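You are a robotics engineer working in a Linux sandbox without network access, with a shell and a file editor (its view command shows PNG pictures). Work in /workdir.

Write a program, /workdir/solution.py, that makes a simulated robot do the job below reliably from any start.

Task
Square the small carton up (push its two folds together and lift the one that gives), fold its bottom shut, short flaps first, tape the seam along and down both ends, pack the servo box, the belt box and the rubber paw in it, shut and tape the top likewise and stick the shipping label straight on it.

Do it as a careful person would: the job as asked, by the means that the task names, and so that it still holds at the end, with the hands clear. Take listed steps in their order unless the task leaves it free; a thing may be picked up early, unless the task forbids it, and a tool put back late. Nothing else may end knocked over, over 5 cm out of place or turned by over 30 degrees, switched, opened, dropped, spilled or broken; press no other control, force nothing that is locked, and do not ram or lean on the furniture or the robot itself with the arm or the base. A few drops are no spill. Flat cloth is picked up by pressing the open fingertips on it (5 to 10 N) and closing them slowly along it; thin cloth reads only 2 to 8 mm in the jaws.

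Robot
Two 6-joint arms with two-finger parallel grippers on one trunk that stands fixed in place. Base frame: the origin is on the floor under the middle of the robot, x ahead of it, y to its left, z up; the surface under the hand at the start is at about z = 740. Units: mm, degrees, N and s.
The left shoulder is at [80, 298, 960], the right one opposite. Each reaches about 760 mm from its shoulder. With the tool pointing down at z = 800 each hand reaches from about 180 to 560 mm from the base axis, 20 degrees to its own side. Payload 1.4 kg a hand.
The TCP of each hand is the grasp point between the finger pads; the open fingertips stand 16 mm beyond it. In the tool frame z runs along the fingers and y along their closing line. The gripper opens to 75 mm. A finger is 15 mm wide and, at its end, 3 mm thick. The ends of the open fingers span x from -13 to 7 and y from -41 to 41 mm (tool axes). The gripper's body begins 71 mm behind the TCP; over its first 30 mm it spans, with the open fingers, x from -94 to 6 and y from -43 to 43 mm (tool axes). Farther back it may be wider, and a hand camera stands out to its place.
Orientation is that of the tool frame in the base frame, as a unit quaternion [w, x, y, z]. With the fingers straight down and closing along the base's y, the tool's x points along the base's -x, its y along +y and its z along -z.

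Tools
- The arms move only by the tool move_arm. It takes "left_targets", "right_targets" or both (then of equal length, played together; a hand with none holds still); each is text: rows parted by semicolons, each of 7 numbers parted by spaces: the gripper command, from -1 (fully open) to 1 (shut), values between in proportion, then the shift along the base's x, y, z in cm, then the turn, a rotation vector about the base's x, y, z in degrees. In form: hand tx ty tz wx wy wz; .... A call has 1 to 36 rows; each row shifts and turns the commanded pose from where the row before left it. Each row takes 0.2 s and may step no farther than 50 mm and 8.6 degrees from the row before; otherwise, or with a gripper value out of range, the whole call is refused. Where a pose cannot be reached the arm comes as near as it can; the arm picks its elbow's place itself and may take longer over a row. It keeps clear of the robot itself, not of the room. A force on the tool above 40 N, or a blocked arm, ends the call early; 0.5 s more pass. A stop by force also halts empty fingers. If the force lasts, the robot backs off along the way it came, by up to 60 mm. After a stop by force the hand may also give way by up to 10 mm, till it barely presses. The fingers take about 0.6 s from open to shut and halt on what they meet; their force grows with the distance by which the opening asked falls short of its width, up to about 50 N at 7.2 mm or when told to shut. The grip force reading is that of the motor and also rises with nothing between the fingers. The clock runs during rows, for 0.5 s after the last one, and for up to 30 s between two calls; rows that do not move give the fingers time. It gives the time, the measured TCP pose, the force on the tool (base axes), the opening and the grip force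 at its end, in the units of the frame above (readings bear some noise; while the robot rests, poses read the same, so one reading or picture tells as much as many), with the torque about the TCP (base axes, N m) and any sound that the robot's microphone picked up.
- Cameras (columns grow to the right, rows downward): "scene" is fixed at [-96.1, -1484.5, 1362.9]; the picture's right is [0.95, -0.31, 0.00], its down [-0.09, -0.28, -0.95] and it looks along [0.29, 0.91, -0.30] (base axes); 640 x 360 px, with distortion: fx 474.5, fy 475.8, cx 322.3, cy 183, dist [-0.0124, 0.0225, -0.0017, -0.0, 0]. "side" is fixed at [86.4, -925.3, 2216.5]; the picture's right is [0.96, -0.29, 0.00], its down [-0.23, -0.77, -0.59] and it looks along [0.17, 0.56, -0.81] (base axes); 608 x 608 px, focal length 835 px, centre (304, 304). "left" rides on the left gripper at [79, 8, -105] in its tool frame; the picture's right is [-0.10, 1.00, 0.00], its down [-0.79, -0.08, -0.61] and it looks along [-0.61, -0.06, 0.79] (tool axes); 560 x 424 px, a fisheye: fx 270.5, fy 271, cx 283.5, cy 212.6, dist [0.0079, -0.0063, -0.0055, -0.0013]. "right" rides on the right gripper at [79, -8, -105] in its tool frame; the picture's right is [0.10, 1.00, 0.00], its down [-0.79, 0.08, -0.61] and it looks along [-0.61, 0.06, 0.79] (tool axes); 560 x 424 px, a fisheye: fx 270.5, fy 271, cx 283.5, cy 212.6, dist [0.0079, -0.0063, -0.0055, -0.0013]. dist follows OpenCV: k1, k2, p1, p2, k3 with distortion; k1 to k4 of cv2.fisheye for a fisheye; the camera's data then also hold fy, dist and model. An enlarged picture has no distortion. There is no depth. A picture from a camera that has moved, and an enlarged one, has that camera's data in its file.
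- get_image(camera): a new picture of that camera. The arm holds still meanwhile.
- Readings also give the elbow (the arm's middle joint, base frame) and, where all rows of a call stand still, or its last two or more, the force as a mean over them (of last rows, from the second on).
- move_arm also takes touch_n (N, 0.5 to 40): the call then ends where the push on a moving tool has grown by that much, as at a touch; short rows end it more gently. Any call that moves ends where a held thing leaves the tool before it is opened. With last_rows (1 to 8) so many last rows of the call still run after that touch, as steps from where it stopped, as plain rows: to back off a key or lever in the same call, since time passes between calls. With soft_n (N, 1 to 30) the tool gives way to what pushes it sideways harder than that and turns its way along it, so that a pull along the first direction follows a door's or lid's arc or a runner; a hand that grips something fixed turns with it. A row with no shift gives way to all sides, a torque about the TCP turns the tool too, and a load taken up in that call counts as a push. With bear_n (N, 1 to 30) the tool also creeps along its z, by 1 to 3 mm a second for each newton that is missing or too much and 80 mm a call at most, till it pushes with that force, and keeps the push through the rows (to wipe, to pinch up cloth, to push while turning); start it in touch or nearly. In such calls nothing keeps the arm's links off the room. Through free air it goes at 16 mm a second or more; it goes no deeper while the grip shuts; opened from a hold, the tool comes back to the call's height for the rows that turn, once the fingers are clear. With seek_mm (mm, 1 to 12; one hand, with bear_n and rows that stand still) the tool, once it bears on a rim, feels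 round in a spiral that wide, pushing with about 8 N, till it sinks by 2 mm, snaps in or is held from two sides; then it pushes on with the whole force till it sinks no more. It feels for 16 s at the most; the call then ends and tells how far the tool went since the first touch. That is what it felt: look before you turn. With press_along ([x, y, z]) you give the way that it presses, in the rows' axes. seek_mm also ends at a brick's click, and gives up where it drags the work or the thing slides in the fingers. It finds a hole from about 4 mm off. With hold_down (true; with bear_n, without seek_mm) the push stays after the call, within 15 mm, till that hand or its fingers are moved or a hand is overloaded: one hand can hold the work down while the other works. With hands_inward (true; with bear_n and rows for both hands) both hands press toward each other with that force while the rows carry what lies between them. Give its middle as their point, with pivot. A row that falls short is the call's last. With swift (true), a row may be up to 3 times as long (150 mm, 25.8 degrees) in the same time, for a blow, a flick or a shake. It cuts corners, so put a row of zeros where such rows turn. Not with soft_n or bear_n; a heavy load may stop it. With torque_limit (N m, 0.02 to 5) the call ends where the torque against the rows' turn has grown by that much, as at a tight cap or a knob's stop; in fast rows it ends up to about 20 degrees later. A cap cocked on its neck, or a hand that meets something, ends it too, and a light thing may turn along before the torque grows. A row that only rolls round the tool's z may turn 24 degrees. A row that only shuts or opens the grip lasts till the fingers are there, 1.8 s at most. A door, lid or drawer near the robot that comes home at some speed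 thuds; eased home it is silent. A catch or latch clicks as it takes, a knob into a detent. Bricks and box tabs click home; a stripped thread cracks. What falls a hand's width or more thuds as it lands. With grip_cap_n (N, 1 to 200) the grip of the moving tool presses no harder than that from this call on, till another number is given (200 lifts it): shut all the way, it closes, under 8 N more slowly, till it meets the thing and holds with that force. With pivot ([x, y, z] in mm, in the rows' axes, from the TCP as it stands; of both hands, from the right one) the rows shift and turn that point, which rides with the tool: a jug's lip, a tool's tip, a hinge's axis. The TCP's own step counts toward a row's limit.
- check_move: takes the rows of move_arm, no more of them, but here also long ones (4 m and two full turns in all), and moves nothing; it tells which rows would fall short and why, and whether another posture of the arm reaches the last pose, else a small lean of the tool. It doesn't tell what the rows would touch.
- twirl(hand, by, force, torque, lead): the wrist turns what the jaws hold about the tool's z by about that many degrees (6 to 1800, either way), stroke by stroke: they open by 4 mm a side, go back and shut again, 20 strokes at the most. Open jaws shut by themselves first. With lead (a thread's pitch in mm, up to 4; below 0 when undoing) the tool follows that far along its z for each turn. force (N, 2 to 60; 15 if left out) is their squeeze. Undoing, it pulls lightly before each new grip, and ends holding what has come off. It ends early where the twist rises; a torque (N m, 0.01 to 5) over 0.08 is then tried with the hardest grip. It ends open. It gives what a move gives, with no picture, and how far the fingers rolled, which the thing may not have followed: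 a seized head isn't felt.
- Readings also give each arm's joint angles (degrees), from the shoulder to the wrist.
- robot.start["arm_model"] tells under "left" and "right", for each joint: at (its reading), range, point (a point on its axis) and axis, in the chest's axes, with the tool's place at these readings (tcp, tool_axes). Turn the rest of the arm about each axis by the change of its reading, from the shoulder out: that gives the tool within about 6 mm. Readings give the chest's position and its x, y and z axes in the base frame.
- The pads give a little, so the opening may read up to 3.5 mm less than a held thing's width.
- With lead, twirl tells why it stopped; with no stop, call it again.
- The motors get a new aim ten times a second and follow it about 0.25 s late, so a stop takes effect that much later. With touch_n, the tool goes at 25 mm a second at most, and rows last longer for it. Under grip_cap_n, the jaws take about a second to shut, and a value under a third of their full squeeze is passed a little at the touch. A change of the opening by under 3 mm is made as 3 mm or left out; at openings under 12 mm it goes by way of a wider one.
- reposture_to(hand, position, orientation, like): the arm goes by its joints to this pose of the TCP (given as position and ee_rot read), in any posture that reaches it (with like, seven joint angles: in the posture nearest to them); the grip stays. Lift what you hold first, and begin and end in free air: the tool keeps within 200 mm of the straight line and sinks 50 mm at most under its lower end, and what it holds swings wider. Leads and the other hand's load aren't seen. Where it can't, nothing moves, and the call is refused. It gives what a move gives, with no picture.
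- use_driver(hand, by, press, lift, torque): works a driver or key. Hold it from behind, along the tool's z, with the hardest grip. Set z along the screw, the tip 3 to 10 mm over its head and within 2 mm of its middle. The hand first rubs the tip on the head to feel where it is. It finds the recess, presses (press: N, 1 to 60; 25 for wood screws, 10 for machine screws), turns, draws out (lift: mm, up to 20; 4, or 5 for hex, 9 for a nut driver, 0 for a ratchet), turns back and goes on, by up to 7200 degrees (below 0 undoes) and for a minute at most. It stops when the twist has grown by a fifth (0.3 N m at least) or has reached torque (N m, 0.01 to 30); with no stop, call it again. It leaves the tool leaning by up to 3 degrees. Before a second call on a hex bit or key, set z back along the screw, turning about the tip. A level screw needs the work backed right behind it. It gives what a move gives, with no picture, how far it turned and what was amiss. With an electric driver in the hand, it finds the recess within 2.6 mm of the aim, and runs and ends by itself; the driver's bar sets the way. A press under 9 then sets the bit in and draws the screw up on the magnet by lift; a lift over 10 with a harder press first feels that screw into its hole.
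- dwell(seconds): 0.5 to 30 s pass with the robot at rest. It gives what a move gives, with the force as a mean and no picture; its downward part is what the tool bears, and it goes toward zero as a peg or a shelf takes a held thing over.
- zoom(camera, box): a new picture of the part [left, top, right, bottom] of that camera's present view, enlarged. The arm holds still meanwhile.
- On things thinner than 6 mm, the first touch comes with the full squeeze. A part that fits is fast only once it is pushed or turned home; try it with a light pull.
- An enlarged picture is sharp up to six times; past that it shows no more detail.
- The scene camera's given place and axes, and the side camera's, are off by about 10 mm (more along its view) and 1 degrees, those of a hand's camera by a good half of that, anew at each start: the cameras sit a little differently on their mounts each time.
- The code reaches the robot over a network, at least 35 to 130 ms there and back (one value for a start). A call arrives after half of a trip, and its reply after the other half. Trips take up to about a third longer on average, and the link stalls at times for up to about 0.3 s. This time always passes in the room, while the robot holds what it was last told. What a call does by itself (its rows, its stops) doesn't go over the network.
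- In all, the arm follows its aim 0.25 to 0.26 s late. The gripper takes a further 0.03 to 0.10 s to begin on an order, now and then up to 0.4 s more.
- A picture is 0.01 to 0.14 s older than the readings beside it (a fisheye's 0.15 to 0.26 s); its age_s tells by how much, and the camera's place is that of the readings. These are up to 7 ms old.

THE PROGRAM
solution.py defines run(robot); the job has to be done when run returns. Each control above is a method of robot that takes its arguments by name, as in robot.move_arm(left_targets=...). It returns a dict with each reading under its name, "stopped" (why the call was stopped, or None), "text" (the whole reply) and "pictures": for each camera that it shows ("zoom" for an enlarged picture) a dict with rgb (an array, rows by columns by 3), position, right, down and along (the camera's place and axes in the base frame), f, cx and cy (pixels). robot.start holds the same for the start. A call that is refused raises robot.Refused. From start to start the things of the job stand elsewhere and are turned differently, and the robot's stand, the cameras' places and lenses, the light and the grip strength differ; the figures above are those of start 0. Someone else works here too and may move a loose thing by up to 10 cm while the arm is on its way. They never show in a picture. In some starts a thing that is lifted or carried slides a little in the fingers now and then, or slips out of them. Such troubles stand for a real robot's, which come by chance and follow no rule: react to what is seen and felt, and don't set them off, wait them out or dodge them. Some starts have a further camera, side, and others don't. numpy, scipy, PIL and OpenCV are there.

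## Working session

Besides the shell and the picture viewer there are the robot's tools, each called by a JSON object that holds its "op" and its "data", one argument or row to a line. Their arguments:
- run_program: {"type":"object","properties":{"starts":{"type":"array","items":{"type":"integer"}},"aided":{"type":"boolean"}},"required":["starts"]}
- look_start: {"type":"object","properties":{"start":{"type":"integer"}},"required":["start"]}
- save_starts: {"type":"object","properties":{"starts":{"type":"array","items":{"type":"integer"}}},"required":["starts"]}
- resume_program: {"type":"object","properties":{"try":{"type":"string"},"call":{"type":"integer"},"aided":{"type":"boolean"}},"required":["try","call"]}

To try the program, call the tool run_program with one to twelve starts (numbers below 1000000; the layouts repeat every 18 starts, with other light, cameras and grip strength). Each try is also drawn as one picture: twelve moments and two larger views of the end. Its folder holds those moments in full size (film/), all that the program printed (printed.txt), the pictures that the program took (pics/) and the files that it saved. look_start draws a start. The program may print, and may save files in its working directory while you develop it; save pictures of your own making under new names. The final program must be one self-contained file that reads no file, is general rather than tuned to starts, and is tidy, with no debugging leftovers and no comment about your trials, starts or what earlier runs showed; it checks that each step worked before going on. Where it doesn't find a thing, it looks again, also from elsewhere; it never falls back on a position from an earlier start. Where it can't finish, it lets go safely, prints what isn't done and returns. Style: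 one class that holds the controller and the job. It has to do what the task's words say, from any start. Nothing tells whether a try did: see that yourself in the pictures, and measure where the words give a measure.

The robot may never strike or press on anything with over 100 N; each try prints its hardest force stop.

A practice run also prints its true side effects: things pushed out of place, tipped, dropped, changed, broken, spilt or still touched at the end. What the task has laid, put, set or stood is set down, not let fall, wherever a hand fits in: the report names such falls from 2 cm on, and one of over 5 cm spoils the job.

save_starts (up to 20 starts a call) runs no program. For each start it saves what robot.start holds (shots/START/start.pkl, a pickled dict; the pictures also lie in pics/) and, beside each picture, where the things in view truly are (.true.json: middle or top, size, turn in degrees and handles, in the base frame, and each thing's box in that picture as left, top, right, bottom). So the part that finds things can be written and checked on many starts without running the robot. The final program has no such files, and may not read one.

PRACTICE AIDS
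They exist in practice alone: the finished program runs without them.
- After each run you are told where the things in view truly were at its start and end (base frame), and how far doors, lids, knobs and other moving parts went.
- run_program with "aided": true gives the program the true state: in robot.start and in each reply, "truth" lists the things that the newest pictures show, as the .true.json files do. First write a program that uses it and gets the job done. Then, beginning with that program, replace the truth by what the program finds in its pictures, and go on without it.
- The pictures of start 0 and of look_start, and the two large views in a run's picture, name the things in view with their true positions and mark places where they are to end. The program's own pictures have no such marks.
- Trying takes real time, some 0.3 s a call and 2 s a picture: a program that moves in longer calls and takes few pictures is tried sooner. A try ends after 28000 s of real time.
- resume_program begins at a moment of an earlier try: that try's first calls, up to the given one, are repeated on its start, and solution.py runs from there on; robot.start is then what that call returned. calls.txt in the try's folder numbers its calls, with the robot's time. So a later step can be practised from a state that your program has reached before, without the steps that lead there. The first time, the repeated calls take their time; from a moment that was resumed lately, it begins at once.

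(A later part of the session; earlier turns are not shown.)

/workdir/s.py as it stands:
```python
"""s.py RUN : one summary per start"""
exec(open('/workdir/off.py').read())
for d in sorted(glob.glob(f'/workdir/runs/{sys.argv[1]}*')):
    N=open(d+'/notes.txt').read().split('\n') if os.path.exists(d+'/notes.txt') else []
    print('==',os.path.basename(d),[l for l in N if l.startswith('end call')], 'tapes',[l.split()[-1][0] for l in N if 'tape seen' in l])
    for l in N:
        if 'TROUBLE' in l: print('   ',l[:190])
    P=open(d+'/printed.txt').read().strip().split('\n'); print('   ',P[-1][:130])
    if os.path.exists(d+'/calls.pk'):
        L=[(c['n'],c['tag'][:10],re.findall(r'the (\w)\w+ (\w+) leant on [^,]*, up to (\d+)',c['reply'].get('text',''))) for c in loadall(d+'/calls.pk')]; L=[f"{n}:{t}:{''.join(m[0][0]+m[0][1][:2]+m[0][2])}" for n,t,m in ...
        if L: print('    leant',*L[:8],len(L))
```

```bash
cd /workdir && mkdir -p old && cp -r src old/src_072 && ls runs | tail -20 && wc -l src/*.py && python3 s.py 072 | cut -c1-220 | head -120
```

```text
070_start25
070_start28
070_start31
070_start33
070_start35
071_start25
071_start33
071_start43
072_start18
072_start20
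072_start22
072_start23
072_start25
072_start28
072_start29
072_start31
072_start32
072_start33
072_start34
072_start35
    83 src/a_head.py
   290 src/b_math.py
   308 src/c_shapes.py
   295 src/d_arm.py
   235 src/e_see.py
   737 src/f_job.py
  1948 total
== 072_start18 ['end call 846 t 1668.3 cpu 149'] tapes ['T', 'F', 'F', 'F', 'F']
    433   TROUBLE the servo box is not in the jaws ['put_in', 'take_item']
    750   TROUBLE a move ended early: the right hand has lost what it held ['once', 'run_rows']
    759   TROUBLE the tape gun lies out of reach ['shift_gun']
    763   TROUBLE the tape gun lies out of reach ['shift_gun']
    767   TROUBLE the tape gun lies out of reach ['shift_gun']
    771   TROUBLE the tape gun lies out of reach ['shift_gun']
    775   TROUBLE the tape gun lies out of reach ['shift_gun']
    779   TROUBLE 5 tries did not do it ['once', 'park_gun']
    787   TROUBLE the tape gun lies out of reach ['shift_gun']
    791   TROUBLE the tape gun lies out of reach ['shift_gun']
    795   TROUBLE the tape gun lies out of reach ['shift_gun']
    799   TROUBLE the tape gun lies out of reach ['shift_gun']
    803   TROUBLE the tape gun lies out of reach ['shift_gun']
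    807   TROUBLE 5 tries did not do it ['once', 'park_gun']
    815   TROUBLE the tape gun lies out of reach ['shift_gun']
    819   TROUBLE the tape gun lies out of reach ['shift_gun']
    823   TROUBLE the tape gun lies out of reach ['shift_gun']
    827   TROUBLE the tape gun lies out of reach ['shift_gun']
    831   TROUBLE the tape gun lies out of reach ['shift_gun']
    835   TROUBLE 5 tries did not do it ['once', 'park_gun']
    844   TROUBLE 4 tries did not do it ['work', 'tape']
    Could not tape the top: 4 tries did not do it. Not done: tape the top; put the tape gun back; stick the label on.
    leant 455:pack the s:lfo10 456:pack the s:lfo9 457:pack the s:lfo8 3
== 072_start20 ['end call 549 t 1121.5 cpu 88'] tapes ['T']
    480   TROUBLE the servo box is not in the jaws ['put_in', 'take_item']
    495   TROUBLE the servo box is not in the jaws ['put_in', 'take_item']
    509   TROUBLE the servo box is not in the jaws ['put_in', 'take_item']
    526   TROUBLE the servo box is not in the jaws ['put_in', 'take_item']
    541   TROUBLE the servo box is not in the jaws ['put_in', 'take_item']
    547   TROUBLE 5 tries did not do it ['work', 'pack_all', 'pack']
    Could not pack the servo box, the belt box and the rubber paw: 5 tries did not do it. Not done: pack the servo box, the belt box a
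== 072_start22 ['end call 817 t 1648.7 cpu 122'] tapes ['T', 'T']
    498   TROUBLE a move ended early: the left hand has lost what it held ['put_in', 'take_item', 'run_rows']
    783   TROUBLE a move ended early: the right hand has lost what it held ['travel', 'follow', 'run_rows']
    794   TROUBLE the tape gun lies out of reach ['shift_gun']
    798   TROUBLE the tape gun lies out of reach ['shift_gun']
    802   TROUBLE the tape gun lies out of reach ['shift_gun']
    806   TROUBLE the tape gun lies out of reach ['shift_gun']
    810   TROUBLE the tape gun lies out of reach ['shift_gun']
    815   TROUBLE 5 tries did not do it ['work', 'return_gun']
    Could not put the tape gun back: 5 tries did not do it. Not done: put the tape gun back; stick the label on.
== 072_start23 ['end call 818 t 1721.1 cpu 133'] tapes ['T', 'T']
    The carton is packed, taped and labelled.
== 072_start25 ['end call 812 t 1705.6 cpu 129'] tapes ['T', 'T']
    The carton is packed, taped and labelled.
    leant 445:pack the s:lfo6 446:pack the s:lfo6 447:pack the s:lfo6 3
== 072_start28 ['end call 911 t 1847.3 cpu 142'] tapes ['T', 'T']
    525   TROUBLE a move ended early: stopped in row 4 (left hand): the force on the tool passed its limit at 40 N (the readings are from after the stop); the commanded ['take_item', 'settle', '
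    The carton is packed, taped and labelled.
    leant 581:pack the s:lfo5 582:pack the s:lfo5 583:pack the s:lfo4 3
== 072_start29 ['end call 373 t 786.5 cpu 66'] tapes ['F']
    309   TROUBLE a move ended early: the right hand has lost what it held ['travel', 'follow', 'run_rows']
    330   TROUBLE the tape gun lies out of reach ['shift_gun']
    334   TROUBLE the tape gun lies out of reach ['shift_gun']
    338   TROUBLE the tape gun lies out of reach ['shift_gun']
    342   TROUBLE the tape gun lies out of reach ['shift_gun']
    346   TROUBLE the tape gun lies out of reach ['shift_gun']
    350   TROUBLE 5 tries did not do it ['once', 'park_gun']
    371   TROUBLE a move ended early: right hand out of reach, approached as far as the arm can: row 2 (row 2: the arm would meet the robot's body; short by 4.0 mm and  ['face', 'follow', 'run_r
    Could not tape the bottom: a move ended early: right hand out of reach, approached as far as the arm can: row 2 (row 2: the arm wo
== 072_start31 ['end call 802 t 1638.6 cpu 160'] tapes ['T', 'T']
    783   TROUBLE the label has stayed on the feeder ['stick', 'take_label']
    800   TROUBLE the label is not to be seen ['stick_label', 'look', 'see_thing']
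    Could not stick the label on: the label is not to be seen. Not done: stick the label on.
    leant 451:pack the s:lfo5 452:pack the s:lfo6 453:pack the s:lfo6 505:pack the s:lfo4 506:pack the s:lfo4 507:pack the s:lfo4 6
== 072_start32 ['end call 816 t 1678.2 cpu 129'] tapes ['T', 'T']
    The carton is packed, taped and labelled.
== 072_start33 ['end call 868 t 1780.2 cpu 126'] tapes ['T', 'T']
    The carton is packed, taped and labelled.
== 072_start34 ['end call 876 t 1776.9 cpu 120'] tapes ['T', 'T']
    405   TROUBLE the left hand cannot reach [285. -23. 948.] ['clasp', 'travel', 'command']
    411   TROUBLE the left hand cannot reach [285. -23. 948.] ['clasp', 'travel', 'command']
    The carton is packed, taped and labelled.
    leant 506:pack the s:lfo5 507:pack the s:lfo6 508:pack the s:lfo6 3
== 072_start35 ['end call 861 t 1741.1 cpu 149'] tapes ['T', 'T']
    The carton is packed, taped and labelled.
    leant 487:pack the s:lfo7 488:pack the s:lfo7 489:pack the s:lfo7 3
```

```bash
cd /workdir && cat src/a_head.py && cat src/d_arm.py
```

```text
"""Make up, pack, tape and label a small carton with a two-armed robot.

The arms are soft and read their poses some millimetres wrong. So the job begins with a survey, in which
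the hand cameras calibrate the arms and map the table. From then on each step looks, acts and looks again.
Units are mm, degrees and N, and places are given in the base frame unless they say otherwise.
"""
import re
from collections import namedtuple
from types import SimpleNamespace

import cv2
import numpy as np
from scipy.linalg import block_diag
from scipy.spatial.distance import cdist
from scipy.spatial.transform import Rotation

X, Y, Z = np.eye(3)
ZERO = np.zeros(3)
TABLE = 740.0

# The robot
HANDS = ('left', 'right')
SIDE = {'left': -1, 'right': 1}
OTHER = {'left': 'right', 'right': 'left'}
SHOULDER = {'left': np.array([60.0, 300, 960]), 'right': np.array([60.0, -300, 960])}
SHOULDER_LINK, UPPER_ARM, FOREARM, WRIST_LINK, ELBOW_BEND = 20.0, 264.0, 252.25, 74.0, 13.76
WRIST_TO_TCP = np.array([44.0, 0, 166.3])
JOINT_RANGE = np.array([[-148, 173], [-88, 118], [ELBOW_BEND + 19, 175], [-88, 88], [2, 178], [-118, 118]])
STIFFNESS = np.array([80, 80, 80, 11.5, 11.5, 11.5])    # N m per radian at the motors
PLAY = np.array([0, 0.04, 0.12, 0.35, 1.0, 0])          # degrees per N m that the motors do not read
HOME = np.array([-10, 12, 95, 68, 90, -10])
OPEN, SHUT = 75.0, 0.0
TIP = np.array([0, 0, 16.0])
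CAMERA = np.array([79.0, 0, -105])
GAZE = np.array([-0.3, 0, 0.954])                       # the line of sight that the fingers leave free
SURVEY_JOINTS = np.array([[0, 19, 106, 49, 131, -84], [27, 15, 119, 1, 99, -86], [24, 42, 60, 77, 78, -93],
                          [31, 40, 89, 76, 144, -101], [62, 14, 131, 62, 143, 3], [51, 31, 78, 72, 93, 103],
                          [19, 26, 93, 52, 53, 77], [-6, 16, 107, 56, 49, 78], [-31, 10, 140, -15, 43, 101]])

MAP_STEP = 5.0
MAP_X, MAP_Y = np.arange(150, 800, MAP_STEP), np.arange(-780, 500, MAP_STEP)

# The carton: inner size, the heights of its walls (the short ones are lower), its flaps and the tape's width
LENGTH, WIDTH, CARD, FLAP, TAPE = 220.0, 150.0, 3.5, 76.0, 48.0
HINGES = np.array([44.0, 44, 48, 48])    # from the middle of the walls at -x, +x, -y and +y
CREASE_MOMENTS = (300.0, 300, 420, 420)    # N mm
SHORT, LONG = (0, 1), (3, 2)    # the flaps that the left and the right hand fold

# The tape gun as it lies on its side, with x from its handle to its roller
HUB = np.array([37.0, 11, 29])
HANDLE = np.array([-90.0, -15, 29])
ROLLER = np.array([143.0, -45, 29])
GUN_CENTRE, GUN_WEIGHT = np.array([15.0, -5, 26]), 5.0

# The things to pack lie on a board about as thick as the carton's floor, and the label on a feeder
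BOARD, FEEDER = TABLE + 8, TABLE + 75
LABEL_Y = -28.0    # where the label goes, from the seam

SURE = 0.16    # the least score at which a fit of the carton's edges is believed

# The carton's heading while its short flaps are folded, while it is shut and taped, and while it is packed
WORK_YAW, TAPE_YAW, PACK_YAW = -39.0, -31.0, -132.0

Pose = namedtuple('Pose', 'p R')
Box = namedtuple('Box', 'p R half')
# The tool's point `tip` is to be at p and to exert force and moment there; along `gives` it goes where the work lets it.
Aim = namedtuple('Aim', 'p R tip force moment gives', defaults=(TIP, ZERO, ZERO, ZERO))

# The carton's middle and heading, the angle between its walls, the fold of the flaps at the end that is worked on,
# whether it lies on a long wall, whether its other end is shut, and whether the end that is worked on is taped.
Carton = namedtuple('Carton', 'x y yaw wall flaps lying shut taped', defaults=(False,))
# A thing's parts for many guesses at once: their middles, their half axes as columns, and which of them are round.
Solids = namedtuple('Solids', 'centres halves round')

# A small thing: the measure of its colour and the levels of that to try, its size, and its corners for a size.
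Thing = namedtuple('Thing', 'name measure levels size corners')
# Where a thing was seen: the frame of its underside, and its size as it lies.
Sight = namedtuple('Sight', 'p R size')
# Where a thing goes in the carton, how far from its middle it is gripped, and how the tool leans along and across it.
Berth = namedtuple('Berth', 'x y offset lean tilt')

TRUNK_BEAM = Box(np.array([60.0, 0, 821]), np.eye(3), np.array([100, 400, 36]))


class Packer:
    """The controller of both arms, what it sees, and the job."""

    def __init__(self, robot):
        self.robot = robot
        self.reading = robot.start
        self.random = np.random.default_rng(0)
        self.errors = {hand: np.zeros(12) for hand in HANDS}    # of six joint readings, camera place and camera turn
        self.mount = {}    # each hand camera's pose on its tool, as told
        self.wood = {}    # the table's tint in each hand camera
        self.order = {hand: self.read_pose(hand) for hand in HANDS}    # the commanded poses, in the robot's own terms
        self.lag = {hand: np.zeros(6) for hand in HANDS}    # what has to be added to an aim for the hand to get there
        self.opening = {hand: OPEN for hand in HANDS}
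        self.load = {hand: () for hand in HANDS}    # spheres that cover what a hand holds
        self.busy = {hand: False for hand in HANDS}    # whether a hand presses on something or holds it
        self.heard = ''
        self.floor = TABLE + 130    # free travel stays above this height
        self.edge_room = self.free_room = None    # maps of the distance to the table's edge and to the things on it
        self.leaflet = self.gun = None
        self.carton = self.last_seen = None    # the carton as it should now be, and as it was last seen
        self.sealed = False    # whether the end that is worked on was seen to be fully taped
        self.bench = self.dock = None    # where the carton is folded and taped, and where it is packed
        self.park = self.gun_home = None    # where the gun lies ready, and where it belongs
        self.held = {}    # the width of what a hand carries, and how to lay that down should the job break off
        self.slant = 0    # how far the fingers that hold the label point aside of its length
        self.sights = {}    # where the small things were last seen

    # ------------------------------------------------------------------------------------------------ the arms

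    def read_pose(self, hand):
        w, x, y, z = self.reading[f'{hand}_ee_rot']
        return Pose(vec(*self.reading[f'{hand}_position']), Rotation.from_quat([x, y, z, w]).as_matrix())

    def width(self, hand):
        return self.reading[f'{hand}_width']

    def true_pose(self, hand, read):
        return shifted(hand, read, lambda *arm: self.errors[hand][:6] + droop(*arm))

    def as_read(self, hand, true):
        return shifted(hand, true, lambda *arm: -self.errors[hand][:6] - droop(*arm))

    def pose(self, hand):
        return self.true_pose(hand, self.read_pose(hand))

    def joints(self, hand):
        return inverse(hand, self.order[hand])[0]

    def command(self, hand, aim):
        """The pose to order for an aim. Where the arm falls short, the tool leans outward about its tip."""
        lag = self.lag[hand]
        outward = (aim.p - SHOULDER[hand]) * (X + Y)
        for lean in range(0, 41, 2):
            R = spin(np.cross(outward, Z), lean) @ turned(lag[3:]) @ aim.R
            pose = Pose(aim.p + lag[:3] - R @ aim.tip, R)
            if inverse(hand, pose)[1] > -3:
                pose = self.as_read(hand, loaded(hand, pose, aim.p, aim.force, aim.moment))
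                if inverse(hand, pose)[1] > 2:
                    return pose
        raise RuntimeError(f'the {hand} hand cannot reach {aim.p.round()}')

    def play(self, paths, step=35, swing=7, rest=0, **options):
        """Move hands together through lists of commanded poses, in rows of at most `step` mm and `swing` degrees."""
        rows = []
        for leg in zip(*[zip([self.order[hand], *path], path) for hand, path in paths.items()]):
            moves = np.array([np.r_[end.p - start.p, rotvec(end.R @ start.R.T)] for start, end in leg])
            count = 1 + int(max(norm(moves[:, :3]).max() / step, norm(moves[:, 3:]).max() / swing))
            rows += [moves / count] * count
        rows += [np.zeros((len(paths), 6))] * rest
        self.heard = ''
        for first in range(0, len(rows), 36):
            self.run_rows(list(paths), np.array(rows[first:first + 36]), options)

    def run_rows(self, hands, rows, options):
        """Make one call with rows of shifts and turns for each hand, and keep track of the commanded poses."""
        targets = {f'{hand}_targets': rows_text(self.opening[hand], rows[:, i]) for i, hand in enumerate(hands)}
        self.reading = self.robot.move_arm(**targets, **options)
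        self.heard += str(self.reading.get('heard') or '')
        trouble = self.reading['stopped']
        short = re.search(r'(left|right) hand out of reach.*?row (\d+).*?by ([\d.]+) mm and ([\d.]+)', self.reading['text'])
        if short and not trouble:
            trouble, rows = short[0], rows[:int(short[2])]
            last = rows[-1, hands.index(short[1])]
            rows[-1] *= max(1 - (float(short[3]) + 5 * float(short[4])) / (norm(last[:3]) + 5 * norm(last[3:]) + 1e-6), 0)
        for row in rows:
            for hand, move in zip(hands, row):
                self.order[hand] = Pose(self.order[hand].p + move[:3], turned(move[3:]) @ self.order[hand].R)
        if self.reading['stopped']:
            self.order = {hand: self.read_pose(hand) for hand in HANDS}
        for hand, (width, _) in list(self.held.items()):
            if self.width(hand) < width - 8 or f'({hand} hand): the held thing left' in str(trouble):
                self.carries(hand, ())
                trouble = f'the {hand} hand has lost what it held'
        if trouble:
            raise RuntimeError(f'a move ended early: {trouble}')

    def carries(self, hand, spheres, put_back=None):
        """Note the spheres that cover what a hand now holds, if anything, and how to lay it down."""
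        self.load[hand] = spheres
        self.held.pop(hand, None)
        if put_back:
            self.held[hand] = self.width(hand), put_back

    def drive(self, step=12, swing=5, gain=0.5, turn_gain=0.0, **aims):
        """Move hands in straight lines to an aim or through a list of aims, and learn how far they lag behind."""
        aims = {hand: aim if isinstance(aim, list) else [aim] for hand, aim in aims.items()}
        self.play({hand: [self.command(hand, aim) for aim in path] for hand, path in aims.items()}, step, swing)
        misses = {}
        for hand, path in aims.items():
            aim, pose = path[-1], self.pose(hand)
            self.busy[hand] = aim.force.any() or len(self.load[hand]) > 0
            misses[hand] = aim.p - at(pose, *aim.tip)
            self.lag[hand] = self.lag[hand] + np.r_[gain * (misses[hand] - aim.gives * (misses[hand] @ aim.gives)),
                                                    turn_gain * rotvec(aim.R @ pose.R.T)]
            self.lag[hand] = np.clip(self.lag[hand], -vec(25, 25, 25, 8, 8, 8), vec(25, 25, 25, 8, 8, 8))
        return misses

    def settle(self, within=2.0, step=15, turn_gain=0.0, **aims):
        """Drive to aims in free air, and again until the hands are there."""
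        for _ in range(4):
            if max(map(norm, self.drive(step, gain=0.8, turn_gain=turn_gain, **aims).values())) < within:
                return

    def grip(self, hand, opening, **options):
        self.opening[hand] = opening
        self.play({hand: [self.order[hand]]}, **options)
        return self.width(hand)

    def wait(self, seconds):
        self.reading = self.robot.dwell(seconds=seconds)

    def room(self, hand, q):
        """How much room postures have, beyond a margin, to the table's things, the robot, the leaflet and the carton."""
        centres, radii = self.spheres(hand, q)
        other, other_radii = self.spheres(OTHER[hand], inverse(OTHER[hand], self.read_pose(OTHER[hand]))[0])
        apart = (cdist(centres.reshape(-1, 3), other) - other_radii).min(-1).reshape(centres.shape[:-1])
        boxes = [TRUNK_BEAM] + [box for box in (self.leaflet, self.carton and carton_box(self.carton)) if box]
        return stack((centres[..., 2] - radii).min(-1) - self.floor, (apart - radii).min(-1) - 45,
                     *[box_gap(box, centres, radii) - 25 for box in boxes])

    def spheres(self, hand, q):
        return arm_spheres(hand, q + self.errors[hand][:6], self.opening[hand], self.load[hand])

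    def route(self, hand, goal):
        """Joint angles along a short free way to the posture `goal`, or None. Near its ends it may have less room."""
        start = self.joints(hand)
        lever = vec(6, 6, 5, 3, 3, 2)
        noise = self.random.normal(size=(400, 2, 6)) * np.linspace(0.3, 1.6, 400)[:, None, None] * (12, 12, 14, 18, 14, 14)
        vias = np.array([0.8 * start + 0.2 * goal, 0.2 * start + 0.8 * goal]) + noise - vec(0, 8, 3, -6, 0, 0)
        vias[::3] = (start + goal) / 2 + 1.5 * noise[::3, :1] - vec(0, 10, 3, -6, 0, 0)
        ways = [np.vstack([start, via, goal]) for via in np.clip(vias, JOINT_RANGE[:, 0] + 6, JOINT_RANGE[:, 1] - 6)]
        ways.sort(key=lambda corners: norm(np.diff(corners, axis=0) * lever).sum())
        for corners in [np.array([start, goal])] + ways:
            marks = np.r_[0, np.cumsum(norm(np.diff(corners, axis=0) * lever) + 1e-6)]
            gone = np.linspace(0, marks[-1], int(marks[-1] / 20) + 2)
            q = stack(*[np.interp(gone, marks, angles) for angles in corners.T])
            room = self.room(hand, q)
            least = np.minimum(room[0] + 0.1 * gone[:, None], room[-1] + 0.1 * gone[::-1, None])
            if (room > np.minimum(least, 0) - 3).all() and np.allclose(inverse(hand, forward(hand, q)[0])[0], q):
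                return q
        return None

    def travel(self, **goals):
        """Bring hands through free air, one after the other, to aims or to joint angles. An idle hand makes way."""
        idle = {hand for hand in HANDS if not self.busy[hand]}
        for hand, goal in goals.items():
            idle.discard(hand)
            self.lag[hand] = np.zeros(6)
            q = inverse(hand, self.command(hand, goal))[0] if isinstance(goal, Aim) else goal
            may_yield = idle and q is not HOME
            path = None if may_yield and self.room(hand, q)[1] < 0 else self.route(hand, q)
            if path is None and may_yield:
                self.travel(**{OTHER[hand]: HOME})
                path = self.route(hand, q)
            if path is None:
                raise RuntimeError(f'the {hand} hand finds no free way')
            self.follow(hand, path)

    def follow(self, hand, path):
        self.lag[hand] = np.zeros(6)
        self.play({hand: [Pose(p, R) for p, R in zip(*forward(hand, path[1:])[0])]}, rest=2)

    # --------------------------------------------------------------------------------------------- the cameras

    def camera_pose(self, view):
        tool, errors, mount = self.true_pose(view.hand, view.tool), self.errors[view.hand], self.mount[view.hand]
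        return Pose(at(tool, *mount.p + errors[6:9]), tool.R @ turned(errors[9:]) @ mount.R)

    def picture(self, hand, show_load=False):
        """A view from a hand's camera, with the mask of the pixels that the robot does not cover."""
        shot = self.robot.get_image(camera=hand)['pictures'][hand]
        tool = self.read_pose(hand)
        self.mount.setdefault(hand, Pose(local(tool, shot['position']), tool.R.T @ axes(shot['along'], shot['right'])))
        view = SimpleNamespace(hand=hand, rgb=shot['rgb'], tint=tint_of(shot['rgb']), tool=tool, edges={},
                               dist=shot['dist'], focal=vec(shot['f'], shot['fy']), centre=vec(shot['cx'], shot['cy']))
        view.p, view.R = self.camera_pose(view)
        view.clear = cv2.circle(np.zeros(view.rgb.shape[:2], np.uint8), view.centre.astype(int), 272, 255, -1)
        for arm in HANDS:
            centres, radii = arm_spheres(arm, inverse(arm, self.pose(arm))[0], self.width(arm),
                                         () if show_load else self.load[arm])
            for centre, radius in zip(local(view, centres), radii):
                if centre[2] > 0.3 * norm(centre) > 0.4 * radius:
                    cv2.circle(view.clear, pixels(view, centre).astype(int),
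                               int(view.focal[0] * np.arcsin(radius / norm(centre))) + 8, 0, -1)
        return view

    def face(self, hand, target, bearing, elevation=55, distance=380):
        """Turn a hand's camera on a point from about the given bearing, elevation and distance, as the arm can manage."""
        self.opening[hand] = SHUT
        stray = self.random.normal(size=(3000, 3)) * np.linspace(0.3, 2, 3000)[:, None]
        eyes = target + (distance + 30 * stray[:, :1]) * mix(heading(bearing + 15 * stray[:, 1]), Z,
                                                            np.minimum(elevation + 8 * stray[:, 2], 88))
        R = axes(target - eyes, heading(self.random.uniform(0, 360, 3000))) @ axes(GAZE, X).T
        q, margin = inverse(hand, Pose(eyes - R @ CAMERA, R))
        cost = dot(stray, stray) + norm(q - self.joints(hand)) / 40
        for batch in np.array_split(np.argsort(np.where(margin > 8, cost, np.inf))[:1500], 10):
            goals = q[batch][(margin[batch] > 8) & (self.room(hand, q[batch]).min(-1) > 5)]
            for path in (self.route(hand, goal) for goal in goals[:2]):
                if path is not None:
                    return self.follow(hand, path)
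        raise RuntimeError(f'the {hand} camera finds no place to look from')

    def look(self, hand, *where):
        self.face(hand, *where)
        return self.picture(hand)

    def calibrate(self, views):
        """Adjust views, features and the arms' errors until they agree. Returns the well-placed features."""
        tracks = feature_tracks(views)
        count, size = len(tracks), 6 * len(views)
        view_of, uv = map(np.array, zip(*[sight for track in tracks for sight in track]))
        point_of = np.repeat(np.arange(count), [len(track) for track in tracks])
        rays = np.array([bearings(views[i], pixel) for i, pixel in zip(view_of, uv)])
        lens = views[0]
        for turn, scale in enumerate([15] * 3 + [6] * 3 + [2.5] * 3 + [1] * 9):
            eyes, R = np.array([view.p for view in views])[view_of], np.array([view.R for view in views])[view_of]
            if turn in (0, 3, 6, 9):
                points, good = triangulate(eyes, (R @ rays[..., None])[..., 0], point_of, count)
            seen = points[point_of] - eyes
            inside = (seen[:, None] @ R)[:, 0]
            error = pixels(lens, inside) - pixels(lens, rays)
            by_point = stack(*[pixels(lens, inside + 1e-3 * e) - pixels(lens, inside) for e in (X, Y, Z)]) \
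                @ R.transpose(0, 2, 1) * 1e3
            by_view = np.concatenate([-by_point, np.cross(by_point, seen[:, None])], -1)
            weight = (good[point_of] / (1 + dot(error, error) / scale ** 2) / max(0.4, scale / 3) ** 2)[:, None, None]
            point_t, view_t = weight * by_point.transpose(0, 2, 1), weight * by_view.transpose(0, 2, 1)
            firmness = sum_by(point_of, point_t @ by_point, count) * (1 + 1e-4 * np.eye(3)) + 1e-7 * np.eye(3)
            point_pull = sum_by(point_of, point_t @ error[..., None], count)[..., 0]
            if turn == 12:
                sure = good & (np.linalg.inv(firmness)[:, 2, 2] < 2.25)
                levels = TABLE + np.arange(-12, 12, 0.25)
                level = levels[np.exp(-0.5 * ((points[sure, 2:] - levels) / 1.5) ** 2).sum(0).argmax()]
                on_top = sure & (np.abs(points[:, 2] - level) < 3)
            if turn >= 12:
                firmness[on_top, 2, 2] += 0.25
                point_pull[on_top, 2] += 0.25 * (points[on_top, 2] - TABLE)
            spread = np.linalg.inv(firmness)
            link = np.zeros((count, len(views), 6, 3))
            link[point_of, view_of] = view_t @ by_point
            link = link.reshape(count, size, 3)
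            matrix, pull = self.arm_terms(views)
            matrix[:size, :size] += block_diag(*sum_by(view_of, view_t @ by_view, len(views))) \
                - np.tensordot(link @ spread, link, ((0, 2), (0, 2)))
            pull[:size] += sum_by(view_of, view_t @ error[..., None], len(views)).ravel() \
                - (link @ spread @ point_pull[..., None]).sum(0)[:, 0]
            change = -np.linalg.solve(matrix, pull)
            points = points - (spread @ (point_pull + change[:size] @ link)[..., None])[..., 0]
            for view, step in zip(views, change[:size].reshape(-1, 6)):
                view.p, view.R = view.p + step[:3], turned(np.degrees(step[3:])) @ view.R
            for hand, step in zip(HANDS, change[size:].reshape(2, 12)):
                self.errors[hand] = self.errors[hand] + step
        if (np.bincount(view_of, good[point_of] & (norm(error) < 1), len(views)) > 20).mean() < 0.6:
            raise RuntimeError('the survey shows too little to calibrate the arms')
        return points[good & (np.trace(spread, axis1=1, axis2=2) < 9)]

    def arm_terms(self, views):
        """Normal equations that tie each view to its arm, and keep the arms' errors small."""
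        size = 6 * len(views)
        prior = np.tile(np.repeat([1.5, 1.5, 5, 0.35], 3) ** -2.0, 2)
        slack = np.repeat([0.6, np.radians(0.09)], 3) ** -2.0
        matrix = np.diag(np.r_[np.zeros(size), prior])
        pull = np.r_[np.zeros(size), prior * np.concatenate([self.errors[hand] for hand in HANDS])]
        for i, view in enumerate(views):
            expected = self.camera_pose(view)
            tool, places, directions = forward(view.hand, inverse(view.hand, view.tool)[0])
            by_joints = np.radians(np.vstack([np.cross(directions, expected.p - places).T, directions.T]))
            slope = np.zeros((6, size + 24))
            slope[:, 6 * i:6 * i + 6] = np.eye(6)
            first = size + 12 * HANDS.index(view.hand)
            slope[:, first:first + 12] = -np.hstack([by_joints, block_diag(tool.R, np.radians(tool.R))])
            matrix += slope.T * slack @ slope
            pull += slope.T * slack @ np.r_[view.p - expected.p, np.radians(rotvec(view.R @ expected.R.T))]
        return matrix, pull
```

```bash
cd /workdir && sed -n 1,235p src/f_job.py
```

```text
    # ------------------------------------------------------------------------------------- the survey and the plan

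    def survey(self):
        """Calibrate the arms, map the table, find the carton and the gun, and choose where to work."""
        self.opening = {hand: SHUT for hand in HANDS}
        self.travel(left=HOME, right=HOME)
        views = []
        for hand in HANDS:
            for q in SURVEY_JOINTS:
                self.travel(**{hand: q})
                views.append(self.picture(hand))
            self.travel(**{hand: HOME})
        self.take_stock(views, self.calibrate(views))
        self.see_gun()
        self.see_carton()

    def take_stock(self, views, points):
        tints = self.table_tints(views)
        self.leaflet = self.find_leaflet(points)
        self.gun = self.find_red(views, vec(450, -450, 0), [90, 130, 30])[0]
        self.map_table(tints)
        card = looks_card(tints).astype(np.float32) * (self.free_room > 0) * (self.edge_room > 0)
        sheet = grid(np.linspace(-175, 175, 15), np.linspace(-114, 114, 11), 0)
        x, y, yaw = self.climb(lambda places: on_map(card, spread_over(places, sheet)).mean(-1),
                               vec(450, -120, -90), [70, 110, 60], 15, first=3000)
        views = sorted(views, key=lambda view: unit(view.p - vec(x, y, TABLE)) @ view.R[:, 2])[:6]
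        fits = [self.fine_fit(views, carton_shape(FLAT), np.r_[x, y, yaw + half_turn, FLAT.wall, FLAT.flaps],
                              [8, 8, 3] + [0] * 5) for half_turn in (0, 180)]
        x, y, yaw = max(fits, key=lambda fit: fit[1])[0][:3]
        self.carton = FLAT._replace(x=x, y=y, yaw=wrap(yaw + 80) - 80)
        self.floor = TABLE + 90
        places = grid(np.arange(405, 475, 5), np.arange(-120, -30, 5))
        shortfall = np.maximum(175 - on_map(self.free_room, places), 0) + np.maximum(135 - on_map(self.edge_room, places), 0)
        self.bench = places[np.argmin(4 * shortfall + norm(places - (425, -70)))]
        places = grid(np.arange(370, 475, 5), np.arange(-120, -30, 5))
        shortfall = np.maximum(148 - on_map(self.free_room, places), 0) + np.maximum(90 - on_map(self.edge_room, places), 0)
        self.dock = places[np.argmin(4 * shortfall + norm(places - (385, -50)))]

    def sheet_room(self, places):
        """How much room the flat carton has at rows of x, y and yaw, before it meets a thing or tips off the table."""
        return np.minimum(on_map(self.free_room, spread_over(places, SHEET_RIM)).min(-1), on_map(self.edge_room, places) - 105)

    def sheet_cost(self, places):
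        """How badly rows of x, y and yaw suit the flat carton for being squared up."""
        ledge, fold, tube = np.moveaxis(spread_over(places, vec([-70, -122, 0], [-185, -60, 0], [-75, 0, 0])), -2, 0)
        return norm(tube[..., :2] - self.bench - (0, 30)) + 3 * np.abs(places[..., 2] + 78) \
            + 6 * np.maximum(22 - self.sheet_room(places), 0) + 6 * np.maximum(20 - on_map(self.edge_room, ledge), 0) \
            + 2 * np.maximum(70 - on_map(self.free_room, fold), 0) + 2 * np.maximum(295 - ledge[..., 0], 0)

    def sheet_way(self):
        """Rows of x, y and yaw along which the flat carton can slide to where it is squared up."""
        places = grid(self.bench[0] + np.arange(-20, 70, 5), self.bench[1] + np.arange(-110, 20, 5), np.arange(-90, -69, 2))
        start, goal = vec(*self.carton[:3]), places[self.sheet_cost(places).argmin()]
        shares = grid(np.linspace(0, 1, 5), np.arange(-80, 81, 10), np.arange(-80, 81, 10))
        vias = start + shares[:, :1] * (goal - start) + stack(shares[:, 1], shares[:, 2], 0)
        gone = np.linspace(0, 1, 13)[1:, None]
        ways = np.concatenate([start + gone * (vias - start)[:, None], vias[:, None] + gone * (goal - vias)[:, None]], 1)
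        length = norm((vias - start) * (1, 1, 3)) + norm((goal - vias) * (1, 1, 3))
        return ways[np.argmin(length + 3 * np.maximum(18 - self.sheet_room(ways), 0).sum(-1) + norm(shares[:, 1:]) / 10)]

    def parking_place(self):
        """Where the gun can lie clear of the work, turned so that the hand can take it with the grip for taping."""
        places = grid(np.arange(320, 480, 10), np.arange(-600, -400, 10), np.arange(10, 70, 5))
        spheres = spread_over(places, GUN_SPHERES[:, :3] * (1, 1, 0))
        swept = spread_over(self.sheet_way()[::-4], SHEET_RIM).reshape(-1, 3)
        from_sheet = (cdist(spheres.reshape(-1, 3), swept).min(-1).reshape(len(places), -1) - GUN_SPHERES[:, 3]).min(-1)
        from_things = (on_map(self.free_room, spheres) - GUN_SPHERES[:, 3]).min(-1)
        margins = [(from_sheet - 50) / 30, (from_things - 15) / 20, (on_map(self.edge_room, spheres[:, 3]) - 45) / 20]
        for held, height in ((TAPE_GRIP, 0), (TAPE_GRIP, 110), (CARRY_GRIPS[0], 0), (CARRY_GRIPS[0], 110)):
            grip = spread_over(places, local(held, ZERO)[None] + height * Z)[:, 0]
            margins.append((inverse('right', Pose(grip, spin(Z, places[:, 2]) @ held.R.T))[1] - 4) / 6)
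        return places[np.argmax(np.min(margins, 0) + 0.02 * np.minimum(margins, 3).sum(0))]

    # ----------------------------------------------------------------------------------------------- going on safely

    def withdraw(self, *hands, back=35, up=45):
        """Draw hands back along their fingers, and then up."""
        poses = {hand: self.pose(hand) for hand in hands}
        self.lag.update({hand: np.zeros(6) for hand in hands})
        self.drive(15, gain=0, **{hand: [Aim(at(pose, 0, 0, 16 - back) + height * Z, pose.R) for height in (8, up)]
                                  for hand, pose in poses.items()})

    def release(self, hand):
        self.carries(hand, ())
        self.busy[hand], self.opening[hand] = False, min(self.width(hand) + 16, OPEN)
        self.play({hand: [self.read_pose(hand)]}, rest=1, grip_cap_n=200)
        if self.room(hand, self.joints(hand))[[0, -1]].min() < 0:
            self.withdraw(hand, up=70)

    def let_go(self):
        """After trouble: free the hands. What one of them carries is laid down, or else kept in it."""
        for hand in sorted(HANDS, key=lambda hand: hand in self.held):
            for _ in range(3):
                try:
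                    self.held[hand][1]() if hand in self.held else self.release(hand)
                    break
                except (RuntimeError, self.robot.Refused) as trouble:
                    print(f'while letting go: {trouble}')

    def insist(self, done, act, look=None, tries=3):
        """Act and look again until the work is done."""
        for _ in range(tries):
            if done():
                return
            try:
                act()
            except (RuntimeError, self.robot.Refused) as trouble:
                print(f'{trouble}; looking again')
                self.let_go()
                if self.held:
                    raise
            (look or self.see_carton)()
        if not done():
            raise RuntimeError(f'{tries} tries did not do it')

    # ------------------------------------------------------------------------------------------------ the tape gun

    def gun_aim(self, held, pose, point=GUN_CENTRE, force=ZERO, borne=1.0, gives=ZERO):
        """The aim that holds the gun turned as the pose, with its `point` at the pose's place, and bears its weight."""
        weight = borne * GUN_WEIGHT * Z
        return Aim(pose.p, pose.R @ held.R.T, at(held, *point), force + weight,
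                   np.cross(pose.R @ (GUN_CENTRE - point), weight) / 1000, gives)

    def gun_at(self, held, place, height, borne=1.0):
        frame, grip = on_table(*place), local(held, ZERO)
        return self.gun_aim(held, Pose(at(frame, *grip) + height * Z, frame.R), grip, borne=borne)

    def take_gun(self, held):
        """Grip the gun's handle, after a last look from close by."""
        for _ in range(4):
            expected = self.gun
            self.opening['right'] = 62
            self.travel(right=self.gun_at(held, self.gun, 110, 0))
            if not self.fit_gun([self.picture('right')], [15, 15, 6]) or norm(self.gun - expected) > 15:
                self.see_gun()
                continue
            self.settle(turn_gain=0.7, right=self.gun_at(held, self.gun, 42, 0))
            self.settle(step=10, right=self.gun_at(held, self.gun, 0, 0))
            if 17 < self.grip('right', SHUT) < 27:
                self.carries('right', np.c_[at(held, *GUN_SPHERES[:, :3].T), GUN_SPHERES[:, 3]],
                             lambda: self.bring_gun_back(held))
                return
            self.grip('right', OPEN)
            self.withdraw('right', up=80)
            self.see_gun()
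        raise RuntimeError('the tape gun cannot be gripped')

    def lay_gun(self, held, place):
        """Lower the gun, which is held over its place, till the table bears it, and let go of it."""
        self.drive(7, gain=0, right=[self.gun_at(held, place, 4), self.gun_at(held, place, 0, 0)])
        self.carries('right', ())
        self.gun = place
        self.grip('right', OPEN)
        self.drive(20, gain=0, right=self.gun_at(held, place, 110, 0))

    def bring_gun_back(self, held):
        self.travel(right=self.gun_at(held, self.gun, 120))
        self.settle(3, turn_gain=0.7, right=self.gun_at(held, self.gun, 70))
        self.lay_gun(held, self.gun)

    def shift_gun(self, place):
        """Carry the gun, just clear of the table, toward a place as far as the best grip allows."""
        def course(start):
            return start + np.linspace(0, 1, 9)[:, None] * np.r_[place[:2] - start[:2], wrap(place[2] - start[2])]

        def reach(held):
            margins = [[margin_of('right', self.gun_at(held, row, height)) for height in (0, 70)] for row in course(self.gun)]
            return np.cumprod(np.min(margins, 1) > 3).sum()
        held = max(CARRY_GRIPS, key=reach)
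        count = reach(held)
        if count < 2:
            raise RuntimeError('the tape gun lies out of reach')
        self.take_gun(held)
        rows = course(self.gun)[:count]
        self.gun_home = self.gun if self.gun_home is None else self.gun_home
        self.drive(8, gain=0, right=[self.gun_at(held, self.gun, 4), *[self.gun_at(held, row, 18) for row in rows]])
        self.lay_gun(held, rows[-1])

    def gun_is_at(self, place, within):
        return norm(self.gun[:2] - place[:2]) < within and abs(wrap(self.gun[2] - place[2])) < within / 3

    def park_gun(self):
        self.park = self.parking_place() if self.park is None else self.park
        self.insist(lambda: self.gun_is_at(self.park, 18), lambda: self.shift_gun(self.park), self.see_gun, tries=5)

    def return_gun(self):
        home = self.park if self.gun_home is None else self.gun_home
        self.insist(lambda: self.gun_is_at(home, 24), lambda: self.shift_gun(home), self.see_gun, tries=5)

    # -------------------------------------------------------------------------------------------- the flat carton

    def drag_sheet(self):
        """Slide the flat carton, or turn it by up to 60 degrees, under the fingertips of both hands."""
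        start, way_there = vec(*self.carton[:3]), self.sheet_way()
        places = np.vstack([start, way_there[np.abs(way_there[:, 2] - start[2]) < 60][::-2][::-1]])
        half_way = (start[2] + places[-1, 2]) / 2

        def aim(hand, place, height):
            frame = on_table(place[0], place[1], place[2] - half_way)
            return Aim(at(frame, 0, -SIDE[hand] * 100, height), frame.R @ axes(mix(-Z, X, 25), -X))

        def dragging(hand):
            aims = [aim(hand, place, 8) for place in places]
            pulls = unit(np.diff([step.p for step in aims], axis=0))
            return [step._replace(force=3.6 * pull - 5 * Z, gives=Z) for step, pull in zip(aims, [ZERO, *pulls])]
        self.opening = {hand: OPEN for hand in HANDS}
        self.travel(**{hand: aim(hand, start, 100) for hand in HANDS})
        self.settle(3, turn_gain=0.7, **{hand: aim(hand, start, 26) for hand in HANDS})
        self.drive(7, 3, gain=0.7, **{hand: dragging(hand) for hand in HANDS})
        self.settle(5, 7, **{hand: dragging(hand)[-1] for hand in HANDS})
        self.withdraw(*HANDS, back=0, up=90)
        self.carton = self.carton._replace(x=places[-1, 0], y=places[-1, 1], yaw=places[-1, 2])

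    def lay_out(self):
        allowances = iter((35, 35, 45, 60, 80, 110, 150))

        def lies_well():
            return self.sheet_cost(vec(*self.carton[:3])) < self.sheet_cost(self.sheet_way()[-1]) + next(allowances)
        self.insist(lies_well, self.drag_sheet, tries=6)

    def open_sheet(self, ledge_height):
        """Hold the lower sheet by the strip that the upper one leaves free, push the other fold in and lift it over."""
        carton = self.carton
        front = on_table(*at(carton_frame(carton), -WIDTH / 2 * cosd(carton.wall), 0, 0)[:2], carton.yaw)
        holding, lifting = front.R @ axes(vec(0.24, 0.53, -1), -X), front.R @ axes(mix(-Z, -X, 30), -Y)
        low_finger = TIP - 39 * np.sign(lifting[2, 1]) * Y

        def lift(x, z, force=ZERO):
            return Aim(at(front, x, -25, z), lifting, low_finger, front.R @ force)

        def swing(first, last, push):
            radii = {angle: np.interp(angle, (10, 60), (150, 138)) for angle in np.linspace(first, last, 2 + abs(last - first) // 5)}
            self.drive(gain=0, right=[lift(108 + radius * cosd(angle), radius * sind(angle) - 3 * cosd(angle),
                                           vec(-push * max(0, 1 - angle / 60), 0, cosd(angle)))
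```

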